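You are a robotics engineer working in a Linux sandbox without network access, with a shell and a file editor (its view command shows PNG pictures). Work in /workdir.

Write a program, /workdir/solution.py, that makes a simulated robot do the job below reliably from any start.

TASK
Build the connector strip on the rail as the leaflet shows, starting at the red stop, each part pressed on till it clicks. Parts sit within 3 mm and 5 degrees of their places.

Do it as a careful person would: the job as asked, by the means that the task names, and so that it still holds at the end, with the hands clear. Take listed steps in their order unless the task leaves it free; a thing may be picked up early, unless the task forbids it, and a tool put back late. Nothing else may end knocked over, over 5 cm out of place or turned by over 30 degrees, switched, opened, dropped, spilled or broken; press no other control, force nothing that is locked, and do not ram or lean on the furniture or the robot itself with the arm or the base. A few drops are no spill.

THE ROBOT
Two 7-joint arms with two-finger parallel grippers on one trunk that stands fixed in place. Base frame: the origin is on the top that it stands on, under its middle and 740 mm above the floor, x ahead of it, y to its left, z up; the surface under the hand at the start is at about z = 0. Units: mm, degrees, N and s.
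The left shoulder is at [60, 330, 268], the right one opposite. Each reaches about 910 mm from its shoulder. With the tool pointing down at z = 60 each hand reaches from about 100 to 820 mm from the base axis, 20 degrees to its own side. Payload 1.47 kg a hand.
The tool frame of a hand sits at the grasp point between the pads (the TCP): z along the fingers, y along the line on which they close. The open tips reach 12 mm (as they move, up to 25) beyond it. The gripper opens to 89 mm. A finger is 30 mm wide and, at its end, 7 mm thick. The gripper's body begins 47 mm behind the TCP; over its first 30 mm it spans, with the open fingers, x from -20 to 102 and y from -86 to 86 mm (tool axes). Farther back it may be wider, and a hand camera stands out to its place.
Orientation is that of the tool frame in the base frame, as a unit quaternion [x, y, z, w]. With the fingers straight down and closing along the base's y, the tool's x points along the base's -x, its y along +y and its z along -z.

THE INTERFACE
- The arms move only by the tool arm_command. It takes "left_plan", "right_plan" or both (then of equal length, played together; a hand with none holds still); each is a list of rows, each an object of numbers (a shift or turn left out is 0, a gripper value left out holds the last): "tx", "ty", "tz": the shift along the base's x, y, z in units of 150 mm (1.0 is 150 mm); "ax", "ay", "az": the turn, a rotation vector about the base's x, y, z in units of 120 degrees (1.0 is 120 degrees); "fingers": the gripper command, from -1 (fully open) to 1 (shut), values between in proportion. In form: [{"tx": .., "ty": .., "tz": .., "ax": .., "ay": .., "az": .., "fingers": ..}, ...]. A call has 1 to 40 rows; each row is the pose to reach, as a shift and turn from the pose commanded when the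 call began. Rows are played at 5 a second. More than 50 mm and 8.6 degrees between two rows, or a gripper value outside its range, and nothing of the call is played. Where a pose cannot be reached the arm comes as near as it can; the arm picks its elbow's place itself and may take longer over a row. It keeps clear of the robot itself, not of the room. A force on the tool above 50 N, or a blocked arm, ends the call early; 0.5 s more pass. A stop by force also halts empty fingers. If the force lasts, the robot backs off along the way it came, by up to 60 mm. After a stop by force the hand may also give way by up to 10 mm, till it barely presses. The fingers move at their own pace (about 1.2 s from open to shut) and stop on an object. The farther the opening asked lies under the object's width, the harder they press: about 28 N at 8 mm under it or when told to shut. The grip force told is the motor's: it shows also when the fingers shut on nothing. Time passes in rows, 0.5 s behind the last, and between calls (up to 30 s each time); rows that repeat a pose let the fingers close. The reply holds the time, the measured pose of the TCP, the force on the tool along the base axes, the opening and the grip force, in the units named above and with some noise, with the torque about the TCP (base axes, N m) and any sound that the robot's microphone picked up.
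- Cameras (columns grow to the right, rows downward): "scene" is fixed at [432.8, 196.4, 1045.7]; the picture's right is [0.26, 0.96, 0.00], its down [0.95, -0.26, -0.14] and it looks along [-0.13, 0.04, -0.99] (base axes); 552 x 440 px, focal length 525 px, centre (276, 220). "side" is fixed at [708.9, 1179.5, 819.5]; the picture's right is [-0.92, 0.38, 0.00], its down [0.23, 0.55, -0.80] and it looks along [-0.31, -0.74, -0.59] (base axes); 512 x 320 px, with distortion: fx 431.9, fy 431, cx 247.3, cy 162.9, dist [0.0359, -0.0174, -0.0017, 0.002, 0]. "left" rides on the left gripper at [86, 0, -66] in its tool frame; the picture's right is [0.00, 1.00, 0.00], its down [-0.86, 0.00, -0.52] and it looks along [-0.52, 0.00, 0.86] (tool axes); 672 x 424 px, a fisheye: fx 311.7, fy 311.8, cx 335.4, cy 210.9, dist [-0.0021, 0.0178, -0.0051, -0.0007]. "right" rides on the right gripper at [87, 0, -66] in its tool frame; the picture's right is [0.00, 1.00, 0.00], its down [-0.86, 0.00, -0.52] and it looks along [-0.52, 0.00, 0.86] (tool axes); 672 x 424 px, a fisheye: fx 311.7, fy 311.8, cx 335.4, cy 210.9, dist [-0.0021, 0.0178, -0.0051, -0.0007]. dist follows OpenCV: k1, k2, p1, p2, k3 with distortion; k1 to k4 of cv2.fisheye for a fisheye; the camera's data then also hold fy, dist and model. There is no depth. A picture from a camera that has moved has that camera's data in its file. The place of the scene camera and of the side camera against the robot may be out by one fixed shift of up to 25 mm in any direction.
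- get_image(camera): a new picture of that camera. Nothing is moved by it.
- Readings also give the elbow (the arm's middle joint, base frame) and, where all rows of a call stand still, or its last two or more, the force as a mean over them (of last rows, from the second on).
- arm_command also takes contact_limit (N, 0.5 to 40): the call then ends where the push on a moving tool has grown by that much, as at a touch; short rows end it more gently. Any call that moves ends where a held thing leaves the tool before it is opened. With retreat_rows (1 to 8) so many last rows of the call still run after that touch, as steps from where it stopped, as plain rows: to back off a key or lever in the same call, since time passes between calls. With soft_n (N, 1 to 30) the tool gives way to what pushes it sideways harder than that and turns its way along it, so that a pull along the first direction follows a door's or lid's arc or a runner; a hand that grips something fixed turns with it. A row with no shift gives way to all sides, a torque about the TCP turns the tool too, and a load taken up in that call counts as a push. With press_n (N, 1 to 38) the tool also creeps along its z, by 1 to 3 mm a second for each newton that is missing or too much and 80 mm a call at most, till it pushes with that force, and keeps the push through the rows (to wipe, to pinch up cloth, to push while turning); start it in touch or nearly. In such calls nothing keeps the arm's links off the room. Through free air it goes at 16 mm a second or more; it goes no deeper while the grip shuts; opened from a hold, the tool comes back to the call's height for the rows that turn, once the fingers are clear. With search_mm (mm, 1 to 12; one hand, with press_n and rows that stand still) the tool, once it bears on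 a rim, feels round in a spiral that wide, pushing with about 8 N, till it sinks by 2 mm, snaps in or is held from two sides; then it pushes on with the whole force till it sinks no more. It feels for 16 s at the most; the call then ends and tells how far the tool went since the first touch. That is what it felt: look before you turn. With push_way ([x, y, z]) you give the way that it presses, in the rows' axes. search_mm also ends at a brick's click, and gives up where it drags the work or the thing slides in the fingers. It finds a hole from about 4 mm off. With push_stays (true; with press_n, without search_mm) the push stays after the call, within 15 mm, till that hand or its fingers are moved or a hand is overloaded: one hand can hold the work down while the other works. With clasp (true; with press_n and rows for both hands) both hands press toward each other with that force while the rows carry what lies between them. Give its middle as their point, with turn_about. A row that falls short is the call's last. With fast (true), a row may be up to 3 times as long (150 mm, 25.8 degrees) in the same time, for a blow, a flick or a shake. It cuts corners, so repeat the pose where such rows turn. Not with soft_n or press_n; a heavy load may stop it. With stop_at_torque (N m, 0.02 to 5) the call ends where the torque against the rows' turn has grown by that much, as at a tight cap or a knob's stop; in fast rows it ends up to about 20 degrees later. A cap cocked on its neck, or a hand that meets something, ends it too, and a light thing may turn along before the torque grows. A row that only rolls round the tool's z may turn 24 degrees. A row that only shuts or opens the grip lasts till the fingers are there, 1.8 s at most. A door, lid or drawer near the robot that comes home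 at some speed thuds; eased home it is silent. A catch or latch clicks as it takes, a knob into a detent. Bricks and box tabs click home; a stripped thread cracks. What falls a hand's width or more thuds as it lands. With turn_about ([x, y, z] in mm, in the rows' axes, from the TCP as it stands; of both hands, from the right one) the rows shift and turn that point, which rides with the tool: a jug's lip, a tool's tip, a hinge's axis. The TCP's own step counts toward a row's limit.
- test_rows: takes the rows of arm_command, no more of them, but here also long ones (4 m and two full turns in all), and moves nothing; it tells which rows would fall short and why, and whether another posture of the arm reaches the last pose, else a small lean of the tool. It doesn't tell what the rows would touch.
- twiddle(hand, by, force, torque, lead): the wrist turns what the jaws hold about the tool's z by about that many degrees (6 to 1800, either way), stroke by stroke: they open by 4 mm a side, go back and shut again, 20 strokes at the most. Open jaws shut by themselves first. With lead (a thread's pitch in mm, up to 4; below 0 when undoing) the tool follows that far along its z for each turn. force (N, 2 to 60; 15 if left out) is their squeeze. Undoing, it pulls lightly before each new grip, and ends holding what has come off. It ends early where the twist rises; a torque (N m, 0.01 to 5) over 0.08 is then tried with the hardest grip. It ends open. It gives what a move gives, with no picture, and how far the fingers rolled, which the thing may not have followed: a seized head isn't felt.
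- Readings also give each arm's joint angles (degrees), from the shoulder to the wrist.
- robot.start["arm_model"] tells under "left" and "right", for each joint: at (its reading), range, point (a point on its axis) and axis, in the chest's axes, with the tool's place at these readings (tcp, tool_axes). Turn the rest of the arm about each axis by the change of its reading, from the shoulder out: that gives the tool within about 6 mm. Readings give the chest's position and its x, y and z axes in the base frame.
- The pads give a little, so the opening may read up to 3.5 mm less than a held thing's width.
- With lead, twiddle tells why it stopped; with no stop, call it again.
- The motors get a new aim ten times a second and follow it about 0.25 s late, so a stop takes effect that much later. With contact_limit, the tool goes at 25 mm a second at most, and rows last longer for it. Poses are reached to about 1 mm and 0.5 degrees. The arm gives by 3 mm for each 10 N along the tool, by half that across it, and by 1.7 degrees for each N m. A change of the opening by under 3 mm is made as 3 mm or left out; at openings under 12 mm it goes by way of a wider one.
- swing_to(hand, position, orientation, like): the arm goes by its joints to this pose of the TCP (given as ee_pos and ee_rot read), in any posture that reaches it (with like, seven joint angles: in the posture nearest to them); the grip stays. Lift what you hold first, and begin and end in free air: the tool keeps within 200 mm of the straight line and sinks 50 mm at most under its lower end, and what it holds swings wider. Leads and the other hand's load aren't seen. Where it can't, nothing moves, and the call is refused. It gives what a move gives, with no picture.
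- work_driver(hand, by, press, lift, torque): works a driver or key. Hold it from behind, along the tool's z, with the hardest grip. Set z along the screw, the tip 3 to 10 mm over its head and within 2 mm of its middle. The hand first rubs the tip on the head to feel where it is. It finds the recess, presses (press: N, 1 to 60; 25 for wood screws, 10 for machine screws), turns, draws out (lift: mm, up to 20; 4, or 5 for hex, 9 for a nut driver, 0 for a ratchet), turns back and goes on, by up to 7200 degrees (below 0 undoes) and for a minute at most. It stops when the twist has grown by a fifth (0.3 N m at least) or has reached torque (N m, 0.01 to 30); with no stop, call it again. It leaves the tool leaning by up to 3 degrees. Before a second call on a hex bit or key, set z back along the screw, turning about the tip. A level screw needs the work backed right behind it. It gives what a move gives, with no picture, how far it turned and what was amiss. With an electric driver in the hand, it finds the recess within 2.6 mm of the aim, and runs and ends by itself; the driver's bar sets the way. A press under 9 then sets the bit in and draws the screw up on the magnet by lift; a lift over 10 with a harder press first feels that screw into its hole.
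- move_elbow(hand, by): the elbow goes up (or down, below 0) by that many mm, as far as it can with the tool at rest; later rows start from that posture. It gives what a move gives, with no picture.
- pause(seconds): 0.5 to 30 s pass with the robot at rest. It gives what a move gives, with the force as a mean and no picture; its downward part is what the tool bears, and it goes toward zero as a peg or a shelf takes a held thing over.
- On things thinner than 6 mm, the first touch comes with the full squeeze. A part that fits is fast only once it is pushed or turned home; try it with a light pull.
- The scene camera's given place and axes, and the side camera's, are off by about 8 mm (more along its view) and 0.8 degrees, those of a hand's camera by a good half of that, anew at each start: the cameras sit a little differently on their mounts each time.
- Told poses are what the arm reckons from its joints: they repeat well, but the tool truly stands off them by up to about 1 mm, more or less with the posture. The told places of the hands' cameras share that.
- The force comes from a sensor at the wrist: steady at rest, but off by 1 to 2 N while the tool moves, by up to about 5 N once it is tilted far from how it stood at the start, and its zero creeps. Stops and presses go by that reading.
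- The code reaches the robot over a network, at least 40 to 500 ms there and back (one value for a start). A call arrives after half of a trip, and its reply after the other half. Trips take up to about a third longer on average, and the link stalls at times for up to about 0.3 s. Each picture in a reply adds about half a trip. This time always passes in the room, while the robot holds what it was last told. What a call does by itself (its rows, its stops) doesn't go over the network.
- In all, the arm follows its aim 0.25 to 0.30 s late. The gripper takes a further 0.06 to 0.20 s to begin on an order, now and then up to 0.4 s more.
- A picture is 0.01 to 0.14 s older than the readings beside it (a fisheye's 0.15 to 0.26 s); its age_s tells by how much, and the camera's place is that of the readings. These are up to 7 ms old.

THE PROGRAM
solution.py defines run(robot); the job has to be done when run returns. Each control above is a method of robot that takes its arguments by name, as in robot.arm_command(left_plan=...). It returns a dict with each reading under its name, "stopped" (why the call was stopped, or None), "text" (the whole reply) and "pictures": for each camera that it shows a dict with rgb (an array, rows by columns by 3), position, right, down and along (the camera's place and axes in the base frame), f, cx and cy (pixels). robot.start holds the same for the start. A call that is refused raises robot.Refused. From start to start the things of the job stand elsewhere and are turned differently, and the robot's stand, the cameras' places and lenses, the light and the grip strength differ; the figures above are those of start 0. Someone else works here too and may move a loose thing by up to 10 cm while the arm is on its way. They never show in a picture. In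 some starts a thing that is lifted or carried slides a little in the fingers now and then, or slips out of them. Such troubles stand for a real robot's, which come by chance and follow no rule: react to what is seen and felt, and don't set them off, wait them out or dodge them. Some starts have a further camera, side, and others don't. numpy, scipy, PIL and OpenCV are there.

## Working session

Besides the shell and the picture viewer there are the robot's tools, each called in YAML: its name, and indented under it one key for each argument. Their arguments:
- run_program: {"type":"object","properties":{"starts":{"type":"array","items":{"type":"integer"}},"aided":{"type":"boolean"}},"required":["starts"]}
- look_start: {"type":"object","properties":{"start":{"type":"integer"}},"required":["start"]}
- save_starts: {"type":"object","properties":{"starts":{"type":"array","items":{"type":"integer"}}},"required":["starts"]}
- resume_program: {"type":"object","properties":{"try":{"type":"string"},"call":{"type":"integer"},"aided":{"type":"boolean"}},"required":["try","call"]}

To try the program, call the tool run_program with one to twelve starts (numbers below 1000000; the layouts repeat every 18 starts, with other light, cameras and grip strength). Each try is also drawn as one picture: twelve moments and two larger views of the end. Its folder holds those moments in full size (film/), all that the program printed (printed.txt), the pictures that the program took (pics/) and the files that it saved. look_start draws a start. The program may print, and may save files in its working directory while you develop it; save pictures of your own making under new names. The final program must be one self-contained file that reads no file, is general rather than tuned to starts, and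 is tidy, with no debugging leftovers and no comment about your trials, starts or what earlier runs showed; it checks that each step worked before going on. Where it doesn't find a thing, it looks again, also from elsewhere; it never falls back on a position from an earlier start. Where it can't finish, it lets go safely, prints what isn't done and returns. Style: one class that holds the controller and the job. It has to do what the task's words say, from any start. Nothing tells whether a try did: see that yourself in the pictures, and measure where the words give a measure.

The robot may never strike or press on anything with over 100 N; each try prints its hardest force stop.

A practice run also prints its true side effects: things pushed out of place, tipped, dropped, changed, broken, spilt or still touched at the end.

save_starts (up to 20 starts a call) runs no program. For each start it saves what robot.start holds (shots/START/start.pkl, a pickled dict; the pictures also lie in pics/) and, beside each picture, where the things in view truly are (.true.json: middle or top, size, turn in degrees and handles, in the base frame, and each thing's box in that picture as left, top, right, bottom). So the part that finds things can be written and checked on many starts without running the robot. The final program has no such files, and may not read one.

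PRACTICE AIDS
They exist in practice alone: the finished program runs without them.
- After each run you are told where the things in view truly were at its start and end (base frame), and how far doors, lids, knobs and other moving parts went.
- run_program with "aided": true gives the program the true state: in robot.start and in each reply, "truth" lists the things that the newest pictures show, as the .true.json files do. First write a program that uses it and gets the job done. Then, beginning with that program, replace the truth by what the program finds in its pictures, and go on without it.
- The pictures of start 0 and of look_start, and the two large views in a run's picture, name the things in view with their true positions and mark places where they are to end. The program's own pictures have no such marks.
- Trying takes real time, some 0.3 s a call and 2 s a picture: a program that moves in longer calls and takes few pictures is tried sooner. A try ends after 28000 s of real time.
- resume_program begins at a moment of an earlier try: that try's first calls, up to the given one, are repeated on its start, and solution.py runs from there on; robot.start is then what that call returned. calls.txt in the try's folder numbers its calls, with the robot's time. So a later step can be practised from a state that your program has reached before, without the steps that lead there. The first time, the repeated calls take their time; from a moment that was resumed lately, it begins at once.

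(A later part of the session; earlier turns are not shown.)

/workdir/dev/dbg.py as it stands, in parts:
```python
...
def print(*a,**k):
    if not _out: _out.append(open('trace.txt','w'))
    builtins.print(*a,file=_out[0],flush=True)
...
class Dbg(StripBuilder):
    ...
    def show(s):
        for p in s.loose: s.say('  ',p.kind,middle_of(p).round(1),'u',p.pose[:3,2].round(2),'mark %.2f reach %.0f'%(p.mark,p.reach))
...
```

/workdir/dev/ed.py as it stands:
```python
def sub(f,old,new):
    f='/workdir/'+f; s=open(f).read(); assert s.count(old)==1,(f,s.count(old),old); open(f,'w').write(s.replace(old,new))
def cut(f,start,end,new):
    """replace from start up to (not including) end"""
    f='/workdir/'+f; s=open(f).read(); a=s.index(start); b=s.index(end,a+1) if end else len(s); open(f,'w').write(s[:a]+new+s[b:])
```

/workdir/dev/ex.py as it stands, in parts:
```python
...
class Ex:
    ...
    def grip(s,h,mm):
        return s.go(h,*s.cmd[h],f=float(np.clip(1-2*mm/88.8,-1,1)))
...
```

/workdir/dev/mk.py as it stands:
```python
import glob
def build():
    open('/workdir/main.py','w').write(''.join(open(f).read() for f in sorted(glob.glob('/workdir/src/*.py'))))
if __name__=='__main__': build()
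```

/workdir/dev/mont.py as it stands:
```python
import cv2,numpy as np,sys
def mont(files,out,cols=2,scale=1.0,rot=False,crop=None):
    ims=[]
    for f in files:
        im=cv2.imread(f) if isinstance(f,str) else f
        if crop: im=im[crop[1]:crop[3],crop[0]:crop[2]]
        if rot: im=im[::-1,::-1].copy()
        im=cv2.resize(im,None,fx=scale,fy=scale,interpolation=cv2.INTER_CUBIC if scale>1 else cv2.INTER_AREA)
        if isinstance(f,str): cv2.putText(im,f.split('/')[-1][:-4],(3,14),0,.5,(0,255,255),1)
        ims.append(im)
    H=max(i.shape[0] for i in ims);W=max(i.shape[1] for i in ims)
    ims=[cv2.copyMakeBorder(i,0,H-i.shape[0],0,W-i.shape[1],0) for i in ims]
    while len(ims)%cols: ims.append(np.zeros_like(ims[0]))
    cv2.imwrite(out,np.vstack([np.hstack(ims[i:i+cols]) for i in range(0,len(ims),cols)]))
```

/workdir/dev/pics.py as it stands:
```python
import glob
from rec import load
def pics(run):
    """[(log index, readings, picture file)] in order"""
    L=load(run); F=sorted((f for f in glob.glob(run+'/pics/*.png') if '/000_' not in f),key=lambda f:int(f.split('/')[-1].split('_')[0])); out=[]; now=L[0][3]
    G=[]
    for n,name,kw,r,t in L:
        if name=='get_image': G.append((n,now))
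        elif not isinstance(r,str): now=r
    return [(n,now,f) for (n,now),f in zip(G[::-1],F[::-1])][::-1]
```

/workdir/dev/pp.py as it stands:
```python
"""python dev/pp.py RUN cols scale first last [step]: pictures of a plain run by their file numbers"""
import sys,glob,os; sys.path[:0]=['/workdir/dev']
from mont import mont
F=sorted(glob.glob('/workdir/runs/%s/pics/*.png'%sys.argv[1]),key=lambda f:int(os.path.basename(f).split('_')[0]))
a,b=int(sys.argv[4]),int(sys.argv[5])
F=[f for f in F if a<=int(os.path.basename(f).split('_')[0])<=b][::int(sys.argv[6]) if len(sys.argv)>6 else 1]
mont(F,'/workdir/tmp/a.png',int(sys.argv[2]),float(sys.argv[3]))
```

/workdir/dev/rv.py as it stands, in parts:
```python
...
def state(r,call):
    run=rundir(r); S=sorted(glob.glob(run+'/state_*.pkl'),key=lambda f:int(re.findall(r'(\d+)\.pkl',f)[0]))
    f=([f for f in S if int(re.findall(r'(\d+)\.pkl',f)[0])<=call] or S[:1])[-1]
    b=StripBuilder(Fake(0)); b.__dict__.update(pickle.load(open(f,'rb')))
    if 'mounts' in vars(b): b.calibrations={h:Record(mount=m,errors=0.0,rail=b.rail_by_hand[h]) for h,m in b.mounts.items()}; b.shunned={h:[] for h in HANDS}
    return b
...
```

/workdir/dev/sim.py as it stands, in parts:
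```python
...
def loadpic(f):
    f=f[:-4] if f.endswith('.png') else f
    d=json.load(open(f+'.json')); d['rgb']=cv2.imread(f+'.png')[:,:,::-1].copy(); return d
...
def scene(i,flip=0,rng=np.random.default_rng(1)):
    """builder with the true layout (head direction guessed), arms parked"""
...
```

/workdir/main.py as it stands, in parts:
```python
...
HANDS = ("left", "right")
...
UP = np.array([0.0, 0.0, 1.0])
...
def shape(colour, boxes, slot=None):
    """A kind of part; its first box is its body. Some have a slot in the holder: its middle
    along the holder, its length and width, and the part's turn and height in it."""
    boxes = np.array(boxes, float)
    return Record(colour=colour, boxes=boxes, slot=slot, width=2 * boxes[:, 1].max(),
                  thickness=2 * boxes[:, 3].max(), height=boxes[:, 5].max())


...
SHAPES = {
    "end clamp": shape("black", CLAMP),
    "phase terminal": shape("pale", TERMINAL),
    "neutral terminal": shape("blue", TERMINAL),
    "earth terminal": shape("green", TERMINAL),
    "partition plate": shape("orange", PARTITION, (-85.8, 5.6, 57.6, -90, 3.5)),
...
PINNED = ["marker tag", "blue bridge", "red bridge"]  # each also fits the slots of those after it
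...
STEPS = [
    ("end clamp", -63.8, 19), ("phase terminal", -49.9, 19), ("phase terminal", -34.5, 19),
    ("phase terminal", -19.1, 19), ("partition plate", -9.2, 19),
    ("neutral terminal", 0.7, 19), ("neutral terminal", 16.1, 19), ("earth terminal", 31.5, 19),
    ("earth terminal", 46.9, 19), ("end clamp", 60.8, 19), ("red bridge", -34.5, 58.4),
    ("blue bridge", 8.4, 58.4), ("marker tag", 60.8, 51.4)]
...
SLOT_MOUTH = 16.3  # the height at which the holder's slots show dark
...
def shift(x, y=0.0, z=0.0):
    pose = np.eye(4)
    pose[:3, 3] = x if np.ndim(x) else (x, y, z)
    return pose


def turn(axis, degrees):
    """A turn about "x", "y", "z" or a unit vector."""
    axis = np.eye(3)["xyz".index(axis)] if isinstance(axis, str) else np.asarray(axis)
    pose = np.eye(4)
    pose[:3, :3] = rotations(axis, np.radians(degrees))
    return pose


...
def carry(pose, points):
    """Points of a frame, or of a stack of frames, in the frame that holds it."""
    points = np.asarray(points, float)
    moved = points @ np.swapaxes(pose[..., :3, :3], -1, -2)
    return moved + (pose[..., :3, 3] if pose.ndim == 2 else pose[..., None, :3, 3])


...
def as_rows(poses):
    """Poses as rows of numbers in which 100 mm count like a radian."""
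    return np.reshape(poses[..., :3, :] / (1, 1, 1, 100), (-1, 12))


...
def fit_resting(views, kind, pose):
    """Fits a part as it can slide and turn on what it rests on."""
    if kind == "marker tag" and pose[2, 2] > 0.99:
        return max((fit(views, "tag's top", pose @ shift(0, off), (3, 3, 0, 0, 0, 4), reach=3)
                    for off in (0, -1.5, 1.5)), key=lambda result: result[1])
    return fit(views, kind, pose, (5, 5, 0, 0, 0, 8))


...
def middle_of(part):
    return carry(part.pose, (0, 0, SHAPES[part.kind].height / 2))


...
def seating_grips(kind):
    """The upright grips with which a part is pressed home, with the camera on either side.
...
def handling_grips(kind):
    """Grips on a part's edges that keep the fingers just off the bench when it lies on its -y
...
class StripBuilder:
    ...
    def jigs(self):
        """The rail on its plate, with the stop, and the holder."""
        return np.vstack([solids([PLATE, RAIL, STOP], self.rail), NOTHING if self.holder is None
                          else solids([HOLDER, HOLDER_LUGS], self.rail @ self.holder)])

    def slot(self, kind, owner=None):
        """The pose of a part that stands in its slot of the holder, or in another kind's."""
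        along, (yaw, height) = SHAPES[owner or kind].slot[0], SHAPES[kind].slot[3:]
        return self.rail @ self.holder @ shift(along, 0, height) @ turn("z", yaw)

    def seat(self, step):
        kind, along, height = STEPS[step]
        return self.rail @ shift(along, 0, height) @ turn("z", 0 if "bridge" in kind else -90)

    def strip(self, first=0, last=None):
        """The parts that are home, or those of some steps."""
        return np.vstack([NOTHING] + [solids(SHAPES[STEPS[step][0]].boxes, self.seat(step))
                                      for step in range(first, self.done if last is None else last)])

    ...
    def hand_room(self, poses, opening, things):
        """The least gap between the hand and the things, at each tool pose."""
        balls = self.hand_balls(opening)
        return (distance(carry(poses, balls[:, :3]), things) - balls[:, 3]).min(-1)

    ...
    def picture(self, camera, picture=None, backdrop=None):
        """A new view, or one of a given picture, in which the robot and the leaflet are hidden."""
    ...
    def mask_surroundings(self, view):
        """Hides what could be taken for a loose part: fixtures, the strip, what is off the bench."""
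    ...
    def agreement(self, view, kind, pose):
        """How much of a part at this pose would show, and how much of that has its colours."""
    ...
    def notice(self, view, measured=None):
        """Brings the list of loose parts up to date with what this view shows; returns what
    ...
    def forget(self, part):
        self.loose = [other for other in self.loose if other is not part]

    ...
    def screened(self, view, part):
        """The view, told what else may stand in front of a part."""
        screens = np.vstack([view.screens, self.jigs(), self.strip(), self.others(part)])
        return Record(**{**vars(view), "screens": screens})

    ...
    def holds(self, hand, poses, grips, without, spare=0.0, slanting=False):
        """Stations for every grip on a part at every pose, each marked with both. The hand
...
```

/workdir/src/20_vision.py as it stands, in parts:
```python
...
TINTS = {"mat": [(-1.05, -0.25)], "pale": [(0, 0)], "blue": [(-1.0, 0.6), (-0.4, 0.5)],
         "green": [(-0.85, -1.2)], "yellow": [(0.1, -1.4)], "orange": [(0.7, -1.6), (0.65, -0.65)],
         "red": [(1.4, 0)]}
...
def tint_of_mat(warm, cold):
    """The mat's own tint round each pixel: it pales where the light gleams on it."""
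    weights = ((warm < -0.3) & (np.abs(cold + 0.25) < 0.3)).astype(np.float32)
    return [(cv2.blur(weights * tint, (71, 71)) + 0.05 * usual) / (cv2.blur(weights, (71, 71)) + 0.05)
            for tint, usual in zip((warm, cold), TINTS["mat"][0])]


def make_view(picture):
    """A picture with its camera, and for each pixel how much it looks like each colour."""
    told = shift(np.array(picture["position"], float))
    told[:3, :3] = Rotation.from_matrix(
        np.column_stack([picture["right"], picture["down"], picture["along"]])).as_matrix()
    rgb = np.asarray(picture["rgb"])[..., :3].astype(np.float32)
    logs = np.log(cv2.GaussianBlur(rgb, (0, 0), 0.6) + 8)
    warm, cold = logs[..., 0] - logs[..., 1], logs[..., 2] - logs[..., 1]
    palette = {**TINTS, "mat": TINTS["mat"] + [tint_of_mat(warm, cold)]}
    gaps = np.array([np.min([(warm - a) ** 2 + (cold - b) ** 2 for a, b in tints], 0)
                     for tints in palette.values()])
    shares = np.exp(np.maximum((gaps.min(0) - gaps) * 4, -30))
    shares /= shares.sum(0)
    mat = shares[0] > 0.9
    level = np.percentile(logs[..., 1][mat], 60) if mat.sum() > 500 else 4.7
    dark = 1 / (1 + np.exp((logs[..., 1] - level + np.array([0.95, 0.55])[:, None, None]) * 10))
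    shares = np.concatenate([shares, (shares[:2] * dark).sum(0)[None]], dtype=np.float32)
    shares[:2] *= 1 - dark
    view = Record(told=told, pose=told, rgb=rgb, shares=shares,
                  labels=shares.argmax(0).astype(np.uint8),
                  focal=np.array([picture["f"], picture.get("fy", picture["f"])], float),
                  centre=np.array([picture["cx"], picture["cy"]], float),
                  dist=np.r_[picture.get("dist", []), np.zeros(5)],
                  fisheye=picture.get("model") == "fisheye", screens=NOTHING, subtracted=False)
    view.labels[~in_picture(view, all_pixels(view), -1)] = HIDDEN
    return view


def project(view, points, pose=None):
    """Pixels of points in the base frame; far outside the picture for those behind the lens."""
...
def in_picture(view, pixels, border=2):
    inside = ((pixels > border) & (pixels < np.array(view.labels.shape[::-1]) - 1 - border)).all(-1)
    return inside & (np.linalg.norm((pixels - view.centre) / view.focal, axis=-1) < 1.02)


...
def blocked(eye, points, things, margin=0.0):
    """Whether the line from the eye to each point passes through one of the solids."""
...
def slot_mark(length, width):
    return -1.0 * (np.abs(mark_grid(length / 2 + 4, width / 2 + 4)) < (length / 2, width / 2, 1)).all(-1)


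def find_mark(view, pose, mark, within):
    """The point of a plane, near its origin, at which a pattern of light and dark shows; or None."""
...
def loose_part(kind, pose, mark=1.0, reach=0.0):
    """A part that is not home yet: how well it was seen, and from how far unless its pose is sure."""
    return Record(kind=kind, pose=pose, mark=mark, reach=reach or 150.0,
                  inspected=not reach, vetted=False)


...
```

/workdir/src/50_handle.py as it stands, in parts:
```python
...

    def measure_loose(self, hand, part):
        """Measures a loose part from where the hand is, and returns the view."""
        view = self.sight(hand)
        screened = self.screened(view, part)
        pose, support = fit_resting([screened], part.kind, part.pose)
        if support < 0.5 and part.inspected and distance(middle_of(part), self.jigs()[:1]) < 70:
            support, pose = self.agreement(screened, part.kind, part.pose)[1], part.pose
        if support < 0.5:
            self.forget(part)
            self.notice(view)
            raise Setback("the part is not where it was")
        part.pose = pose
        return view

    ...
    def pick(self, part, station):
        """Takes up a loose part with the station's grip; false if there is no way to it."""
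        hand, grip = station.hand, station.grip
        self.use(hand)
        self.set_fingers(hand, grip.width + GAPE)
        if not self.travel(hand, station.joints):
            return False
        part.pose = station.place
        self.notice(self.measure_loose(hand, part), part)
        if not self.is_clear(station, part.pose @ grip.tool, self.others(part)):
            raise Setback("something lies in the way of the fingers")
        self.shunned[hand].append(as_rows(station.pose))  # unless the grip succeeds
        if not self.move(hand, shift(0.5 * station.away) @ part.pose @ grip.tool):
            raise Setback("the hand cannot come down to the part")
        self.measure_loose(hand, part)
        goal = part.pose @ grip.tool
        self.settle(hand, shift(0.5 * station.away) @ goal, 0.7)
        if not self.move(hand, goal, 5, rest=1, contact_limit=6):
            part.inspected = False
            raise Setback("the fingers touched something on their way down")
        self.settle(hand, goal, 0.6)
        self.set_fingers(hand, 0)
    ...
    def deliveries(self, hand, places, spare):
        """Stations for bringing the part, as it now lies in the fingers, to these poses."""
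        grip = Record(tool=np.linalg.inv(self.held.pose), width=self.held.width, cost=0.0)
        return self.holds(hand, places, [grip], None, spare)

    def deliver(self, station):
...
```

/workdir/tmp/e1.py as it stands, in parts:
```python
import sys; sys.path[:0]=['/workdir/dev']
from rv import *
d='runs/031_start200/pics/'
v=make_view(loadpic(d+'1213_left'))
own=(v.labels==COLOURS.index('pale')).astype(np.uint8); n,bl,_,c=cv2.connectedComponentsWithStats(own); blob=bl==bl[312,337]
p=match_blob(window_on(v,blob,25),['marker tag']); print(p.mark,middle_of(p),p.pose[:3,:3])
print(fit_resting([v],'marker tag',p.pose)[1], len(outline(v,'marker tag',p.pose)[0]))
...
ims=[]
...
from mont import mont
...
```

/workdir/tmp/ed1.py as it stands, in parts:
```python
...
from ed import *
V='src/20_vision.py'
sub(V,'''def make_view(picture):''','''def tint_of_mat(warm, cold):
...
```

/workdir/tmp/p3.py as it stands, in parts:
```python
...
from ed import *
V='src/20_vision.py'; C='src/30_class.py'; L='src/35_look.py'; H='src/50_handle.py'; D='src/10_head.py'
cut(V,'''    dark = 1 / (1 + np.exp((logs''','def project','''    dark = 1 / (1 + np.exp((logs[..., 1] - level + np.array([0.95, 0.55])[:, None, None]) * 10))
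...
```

View /workdir/tmp/a.png

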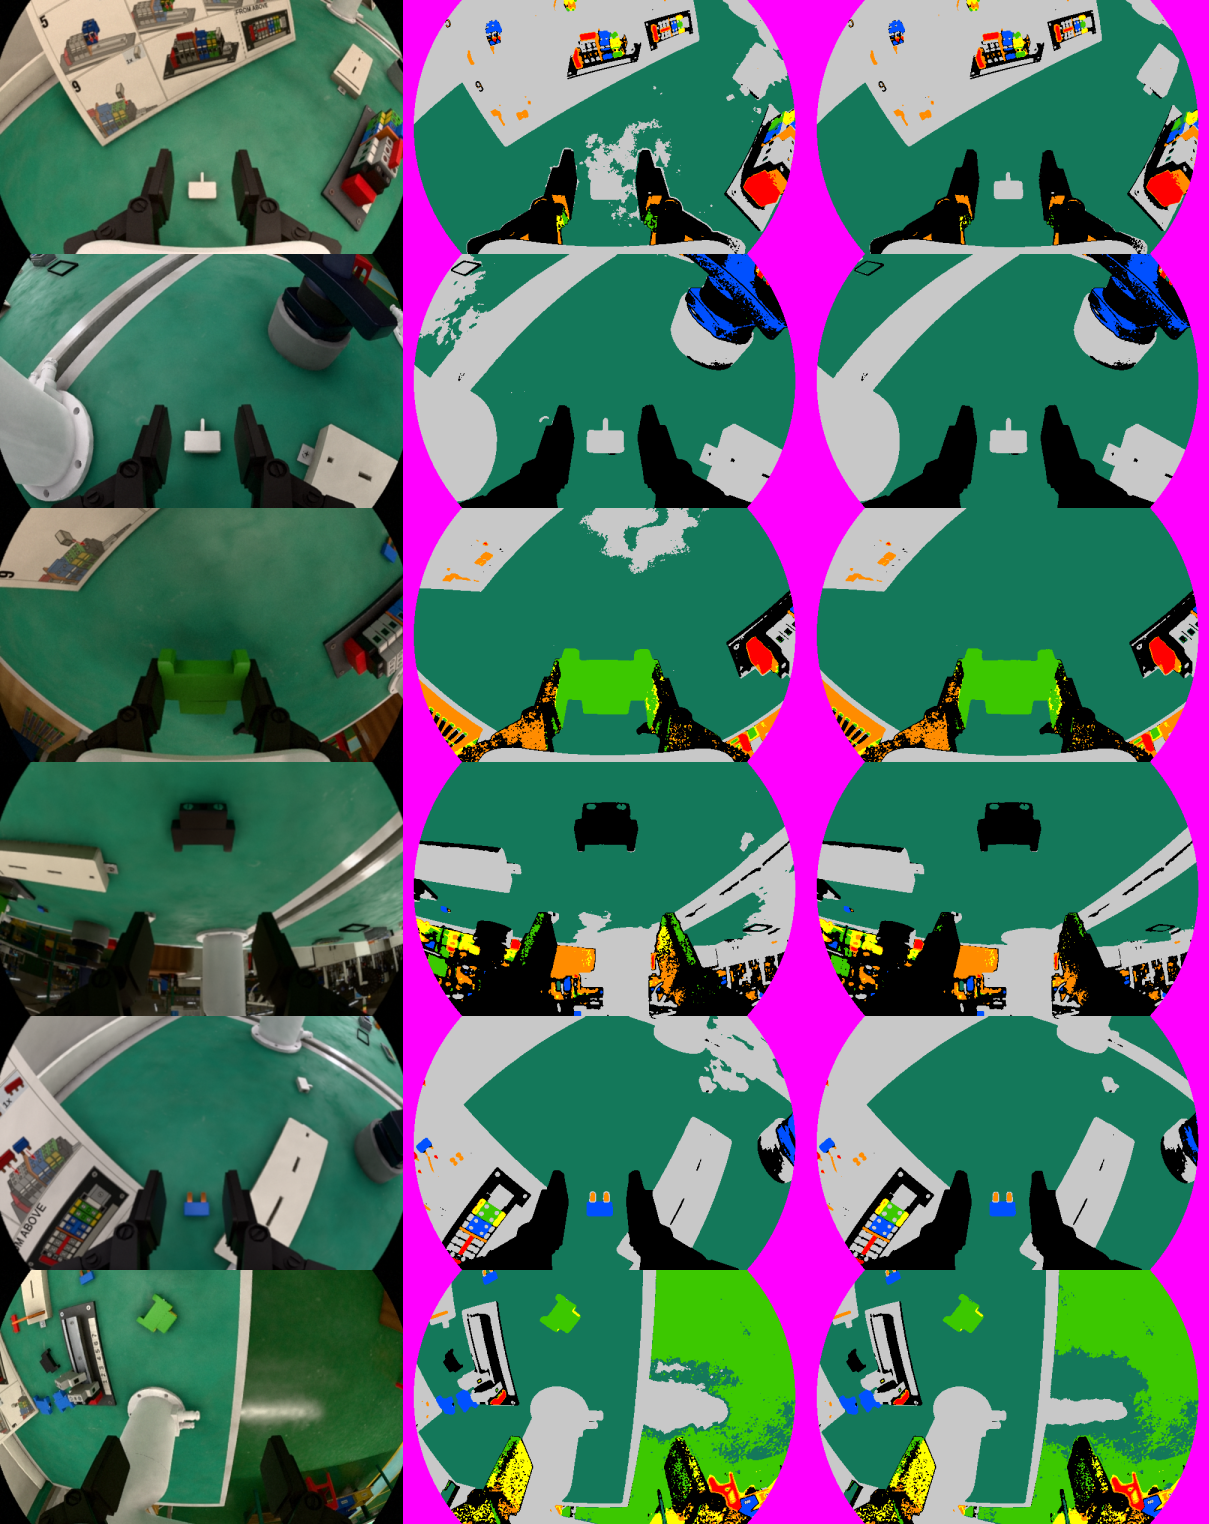

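```bash
cd /workdir && cat > tmp/e4.py <<'EOF'
import sys; sys.path[:0]=['/workdir/dev']
from rv import *
import main, final_v1 as old, collections
new_view=main.make_view
R=collections.defaultdict(list)
for run in sys.argv[1:]:
    P=pics('runs/'+run)
    for n,now,f in P[25::5]:
        h=f.split('_')[-1][:-4]
        if h not in HANDS: continue
        b=state(run,n)
        if h not in b.calibrations or b.holder is None: continue
        b.now=now; b.rail=b.calibrations[h].rail; b.working=h; b.held=None; pic=loadpic(f); V=[]
        for mv in (old.make_view,new_view):
            main.make_view=mv; v=b.picture(h,pic); b.mask_surroundings(v); V.append(v)
        T=now.get('truth') or []
        for p in b.loose:
            m=middle_of(p); t=min(T,key=lambda t:np.linalg.norm(np.array(t['centre'])-m),default=None)
            if t is None or np.linalg.norm(np.array(t['centre'])-m)>4 or np.linalg.norm(m-V[0].pose[:3,3])>380 or b.agreement(V[0],p.kind,p.pose)[0]<0.85: continue
            row=[]
            for v in V:
                pose,sup=fit_resting([b.screened(v,p)],p.kind,p.pose)
                row+=[sup,b.agreement(v,p.kind,pose)[1],np.linalg.norm((carry(pose,(0,0,SHAPES[p.kind].height/2))-t['centre'])[:2])]
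            R[p.kind].append(row)
            if abs(row[0]-row[3])>0.15 or abs(row[1]-row[4])>0.15: print(f[-30:],p.kind,np.round(row,2))
for k,r in sorted(R.items()): print('%-17s'%k,len(r),np.mean(r,0).round(3))
EOF
(python tmp/e4.py 030_start112 030_start113 029_start103 > tmp/o1.txt 2>&1 & python tmp/e4.py 028_start90 030_start114 028_start101 > tmp/o2.txt 2>&1; wait); cat tmp/o1.txt tmp/o2.txt
```

```text
29_start103/pics/811_right.png neutral terminal [1.   0.86 0.51 0.92 0.65 0.71]
blue bridge       10 [0.88 0.84 1.59 0.89 0.84 1.58]
earth terminal    19 [0.81 0.92 1.18 0.79 0.9  1.26]
end clamp         7 [0.87 0.88 1.08 0.87 0.88 1.08]
marker tag        14 [0.92 0.96 1.03 0.93 0.94 1.  ]
neutral terminal  13 [0.91 0.91 1.18 0.9  0.88 1.19]
partition plate   5 [0.9  0.85 2.65 0.92 0.85 2.53]
phase terminal    14 [0.89 0.93 1.1  0.9  0.93 1.11]
red bridge        15 [0.81 0.9  1.73 0.81 0.9  1.75]
028_start101/pics/508_left.png neutral terminal [0.93 0.84 0.94 0.89 0.69 1.07]
blue bridge       17 [0.78 0.89 1.17 0.78 0.89 1.2 ]
earth terminal    9 [0.81 0.89 1.18 0.8  0.88 1.16]
end clamp         12 [0.9  0.79 1.24 0.9  0.79 1.24]
marker tag        19 [0.84 0.93 1.12 0.85 0.92 1.1 ]
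neutral terminal  19 [0.88 0.9  0.84 0.87 0.88 0.84]
partition plate   1 [1.   0.89 0.74 1.   0.89 0.74]
phase terminal    12 [0.88 0.93 1.18 0.88 0.93 1.17]
red bridge        19 [0.85 0.9  1.14 0.85 0.9  1.14]
```

```bash
cd /workdir && ls runs/031_start204/pics | grep png | sort -n | tail -22 | tr '\n' ' '; python dev/pp.py 031_start204 4 0.55 1150 1230
```

```text
1162_right.png 1166_right.png 1169_right.png 1173_right.png 1185_left.png 1189_left.png 1194_left.png 1198_left.png 1202_left.png 1205_left.png 1211_right.png 1214_right.png 1219_right.png 1224_right.png 1227_right.png 1231_right.png 1235_right.png 1238_right.png 1247_right.png 1252_right.png 1255_right.png 1276_right.png 
```

View /workdir/tmp/a.png

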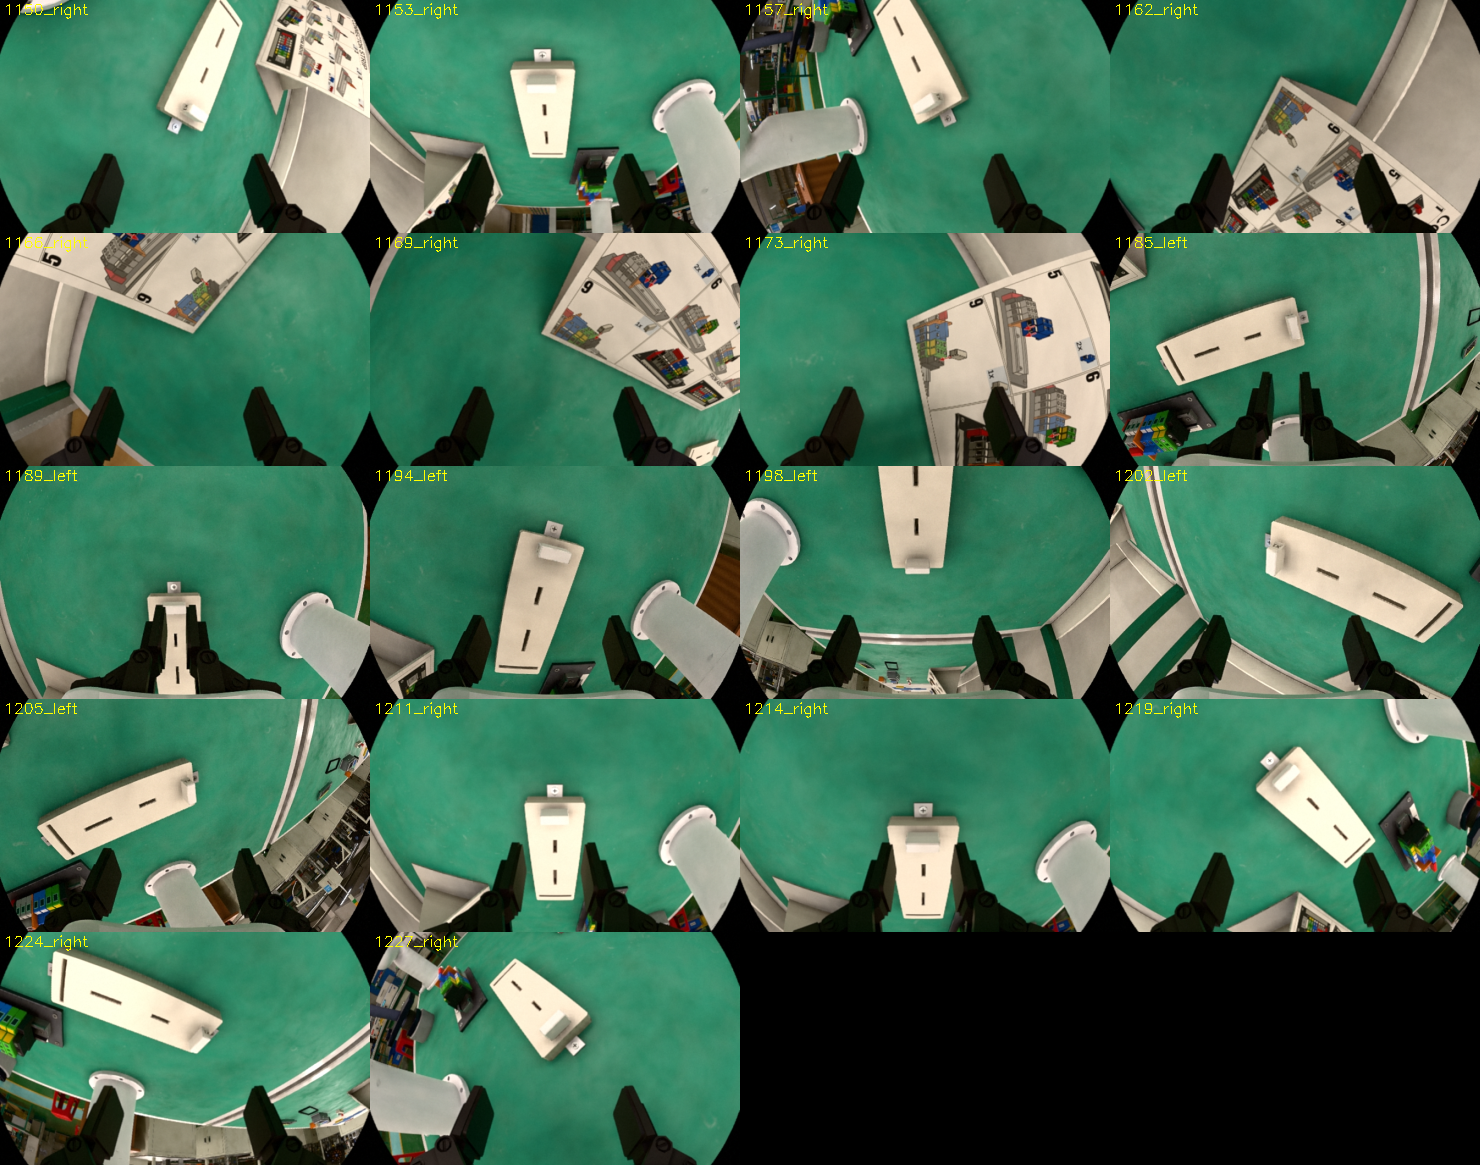

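```bash
cd /workdir && cat > tmp/ed2.py <<'EOF'
import sys; sys.path[:0]=['/workdir/dev']
from ed import *
V,D='src/20_vision.py','src/50_handle.py'
sub(V,'''    palette = {**TINTS, "mat": TINTS["mat"] + [tint_of_mat(warm, cold)]}
    gaps = np.array([np.min([(warm - a) ** 2 + (cold - b) ** 2 for a, b in tints], 0)
                     for tints in palette.values()])
    shares = np.exp(np.maximum((gaps.min(0) - gaps) * 4, -30))
    shares /= shares.sum(0)
    mat = shares[0] > 0.9
''','''    *gaps, local = [np.min([(warm - a) ** 2 + (cold - b) ** 2 for a, b in tints], 0)
                    for tints in [*TINTS.values(), [tint_of_mat(warm, cold)]]]
    shares = np.exp(np.maximum((np.min(gaps, 0) - gaps) * 4, -30))
    shares /= shares.sum(0)
    mat = shares[0] > 0.9
    paleness = 1 / (1 + np.exp(np.minimum((gaps[1] - np.minimum(gaps[0], local)) * 4, 30)))
    shares[:2] = shares[:2].sum(0) * np.array([1 - paleness, paleness])
''')
sub(D,'''    def measure_loose(self, hand, part):''','''    def covers_slot(self, view, part):
        """Whether a part is thought to stand in its slot, and the dark slot does not show."""
        along, length, width, *_ = SHAPES[part.kind].slot
        mouth = self.rail @ self.holder @ shift(along, 0, SLOT_MOUTH)
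        return (np.linalg.norm(part.pose[:3, 3] - self.slot(part.kind)[:3, 3]) < 4
                and find_mark(view, mouth, slot_mark(length, width), 4) is None)

    def measure_loose(self, hand, part):''')
sub(D,'''        if support < 0.5:
            self.forget(part)
''','''        if support < 0.5 and part.kind == "marker tag" and self.covers_slot(view, part):
            return view
        if support < 0.5:
            self.forget(part)
''')
sub(D,'''        self.notice(self.measure_loose(hand, part), part)
''','''        self.shunned[hand].append(as_rows(station.pose))  # unless the grip succeeds
        self.notice(self.measure_loose(hand, part), part)
''')
sub(D,'''        self.shunned[hand].append(as_rows(station.pose))  # unless the grip succeeds
        if not self.move''','''        if not self.move''')
EOF
python tmp/ed2.py && python dev/mk.py && (python tmp/e4.py 030_start112 030_start113 029_start103 > tmp/o1.txt 2>&1 & python tmp/e4.py 028_start90 030_start114 028_start101 > tmp/o2.txt 2>&1; wait); cat tmp/o1.txt; head -3 tmp/o2.txt; python tmp/e1.py | tail -1
cat > tmp/e5.py <<'EOF'
import sys; sys.path[:0]=['/workdir/dev']
from rv import *
from rec import load
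# slot test: does find_mark see the tag's slot when it is empty, and not when the tag stands in it?
for run in sys.argv[1:]:
    out=''
    for n,now,f in pics('runs/'+run)[20:]:
        h=f.split('_')[-1][:-4]; b=state(run,n)
        if h not in b.calibrations or b.holder is None: continue
        b.now=now; b.rail=b.calibrations[h].rail; pic=loadpic(f); s=b.slot('marker tag')
        if np.linalg.norm(np.array(pic['position'])-s[:3,3])>260: continue
        v=b.picture(h,pic)
        if not in_picture(v,project(v,s[:3,3]),20) or blocked(v.pose[:3,3],s[:3,3]+UP*12,v.screens): continue
        there=any(t['name']=='marker tag' and np.linalg.norm(np.array(t['centre'])-s[:3,3]-UP*15)<5 for t in now.get('truth') or [])
        c=b.covers_slot(v,loose_part('marker tag',s)); out+={(0,0):'.',(1,1):'T',(0,1):'c',(1,0):'!'}[there,c]
    print(run,out)
EOF
python tmp/e5.py 030_start112 030_start113 030_start114 030_start119 030_start104 030_start106
```

```text
blue bridge       10 [0.88 0.84 1.59 0.9  0.84 1.58]
earth terminal    19 [0.81 0.92 1.18 0.81 0.91 1.18]
end clamp         7 [0.87 0.88 1.08 0.87 0.88 1.08]
marker tag        14 [0.92 0.96 1.03 0.93 0.94 0.99]
neutral terminal  13 [0.91 0.91 1.18 0.91 0.91 1.18]
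partition plate   5 [0.9  0.85 2.65 0.9  0.85 2.53]
phase terminal    14 [0.89 0.93 1.1  0.89 0.93 1.11]
red bridge        15 [0.81 0.9  1.73 0.81 0.9  1.75]
blue bridge       17 [0.78 0.89 1.17 0.79 0.89 1.19]
earth terminal    9 [0.81 0.89 1.18 0.82 0.89 1.18]
end clamp         12 [0.9  0.79 1.24 0.9  0.79 1.24]
0.7
030_start112 ...............c....TTT
030_start113 ...........c..TTT
030_start114 ...........cTTT
030_start119 .............TTT
030_start104 .........................TTT
030_start106 ...........c..TTT
```

```bash
cd /workdir && cat > tmp/e6.py <<'EOF'
import sys,os; sys.path[:0]=['/workdir/dev']
from rv import *
from mont import mont
run=sys.argv[1]; F=sorted(glob.glob('runs/%s/pics/*.png'%run),key=lambda f:int(os.path.basename(f).split('_')[0])); out=[]
for f in F:
    im=cv2.imread(f)
    if im.shape[1]!=672: continue
    b,g,r=im[270:290,300:370].reshape(-1,3).mean(0)
    if g>1.5*r and g>2.5*b: out.append(f)
print([os.path.basename(f) for f in out]); mont(out[:10],'tmp/a.png',5,1.0,crop=(186,110,486,400))
EOF
python tmp/e6.py 031_start199
```

```text
['139_right.png', '197_right.png', '255_right.png', '337_right.png', '544_right.png', '562_right.png', '571_right.png', '632_left.png', '637_left.png', '678_right.png', '698_left.png', '703_left.png']
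```

View /workdir/tmp/a.png

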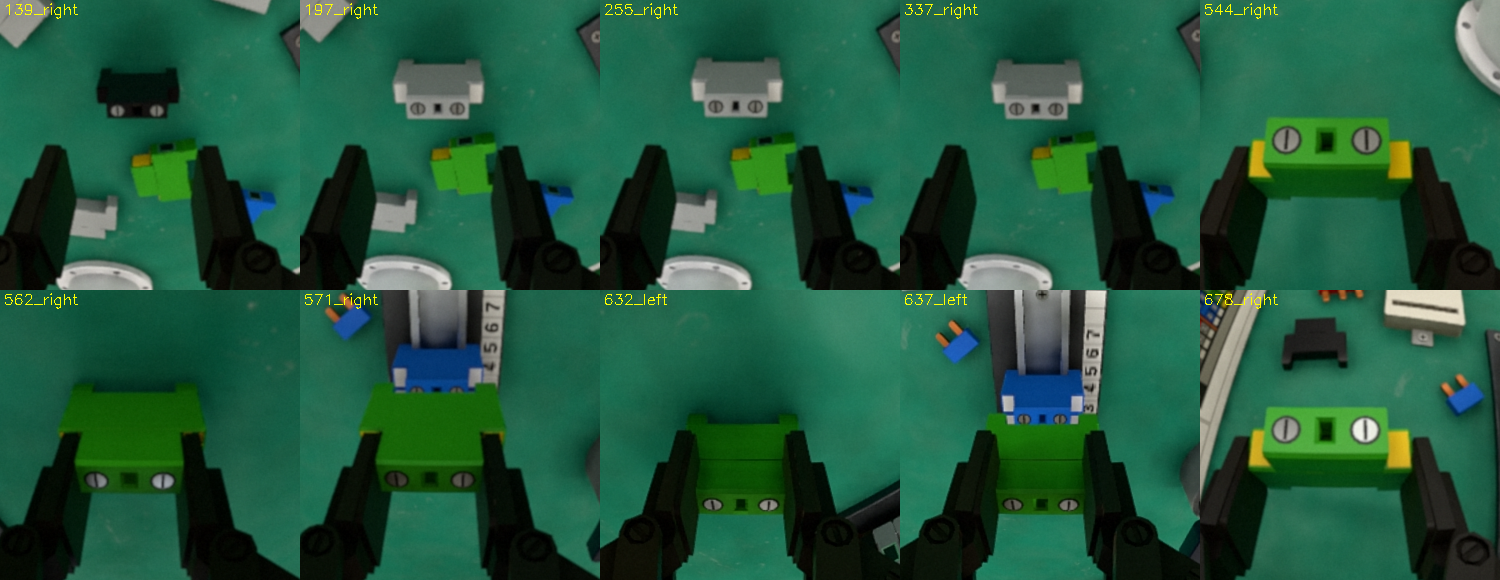

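```bash
cd /workdir && cat > tmp/ed3.py <<'EOF'
import sys; sys.path[:0]=['/workdir/dev']
from ed import *
D='src/50_handle.py'
sub(D,'''        return self.holds(hand, places, [grip], None, spare)
''','''        things = np.vstack([self.jigs(), self.strip()])
        return [station for station in self.holds(hand, places, [grip], None, spare)
                if self.hand_room(station.pose, grip.width - 3, things) > 0]
''')
EOF
python tmp/ed3.py && python dev/mk.py && cat > tmp/e7.py <<'EOF'
import sys; sys.path[:0]=['/workdir/dev']
from sim import *
b=scene(5); b.loose=[]
for k in range(13):
    b.done=k; kind=STEPS[k][0]; r=[]
    for g in seating_grips(kind):
        b.held=Record(kind=kind,width=g.width,pose=np.linalg.inv(g.tool))
        for pl in (b.seat(k),b.seat(k)@turn('z',180)):
            r.append('%d/%d'%(sum(len(b.deliveries(h,[pl],0.0)) for h in HANDS),sum(len(b.holds(h,[pl],[g],None)) for h in HANDS)))
    print(kind,r)
b.done=0
for kind in PINNED+['partition plate']:
    n=m=0
    for g in [g for g in handling_grips(kind) if g.stands]+seating_grips(kind):
        b.held=Record(kind=kind,width=g.width,pose=np.linalg.inv(g.tool)); pl=[b.slot(kind),b.slot(kind)@turn('z',180)]
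        n+=sum(len(b.deliveries(h,pl,6)) for h in HANDS); m+=sum(len(b.holds(h,pl,[g],None,6)) for h in HANDS)
    print(kind,n,m)
EOF
python tmp/e7.py; cat runs/031_start201/printed.txt; ls runs/031_start201/pics | grep png | sort -n | awk -F_ '$1>850&&$1<1060' | tr '\n' ' '; python dev/pp.py 031_start201 4 0.55 880 975
```

```text
end clamp ['1/1', '1/1', '1/1', '1/1']
phase terminal ['1/1', '0/1', '1/1', '0/1']
phase terminal ['1/1', '0/1', '1/1', '0/1']
phase terminal ['2/2', '0/1', '2/2', '0/1']
partition plate ['2/2', '2/2', '2/2', '2/2']
neutral terminal ['2/2', '0/0', '2/2', '0/0']
neutral terminal ['2/2', '0/0', '2/2', '0/0']
earth terminal ['2/2', '0/2', '2/2', '0/2']
earth terminal ['2/2', '0/2', '1/1', '0/2']
end clamp ['2/2', '0/0', '2/2', '0/0']
red bridge ['1/1', '1/1', '1/1', '1/1']
blue bridge ['1/1', '0/0', '1/1', '0/0']
marker tag ['2/2', '0/2', '2/2', '0/2']
marker tag 22 22
blue bridge 20 20
red bridge 20 20
partition plate 22 22
setback with 10 of 13 parts home: the fingers missed the part
the strip is built: every part has clicked home
851_left.png 856_left.png 867_right.png 870_right.png 875_right.png 880_right.png 914_left.png 917_left.png 926_left.png 930_left.png 933_left.png 953_left.png 957_left.png 960_left.png 966_left.png 982_right.png 985_right.png 993_right.png 996_right.png 1026_right.png 1029_right.png 1034_right.png 1038_right.png 1041_right.png 
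```

View /workdir/tmp/a.png

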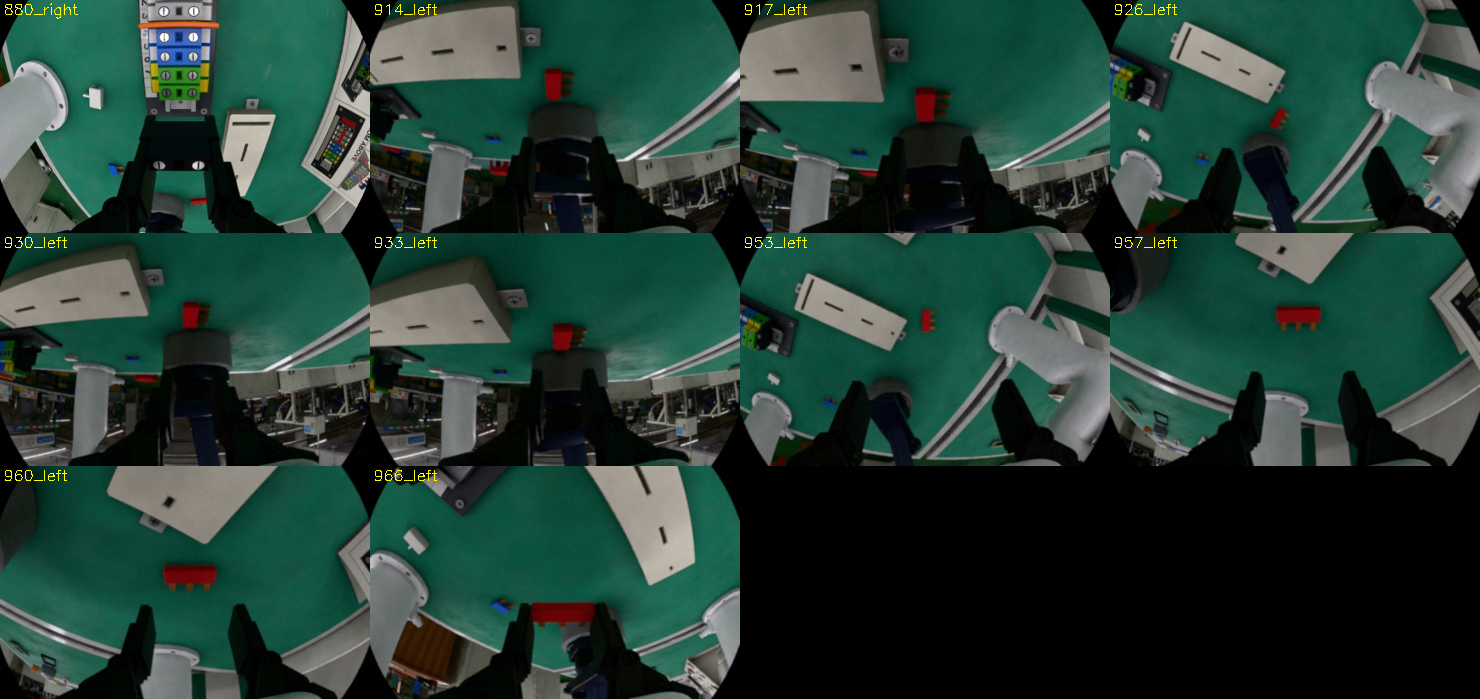

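```bash
cd /workdir && cp dev/solution_dbg.py solution.py && cat solution.py
```

```text
import sys; sys.path[:0]=['/workdir/dev']
from dbg import *
def run(robot): Dbg(robot).go()
```

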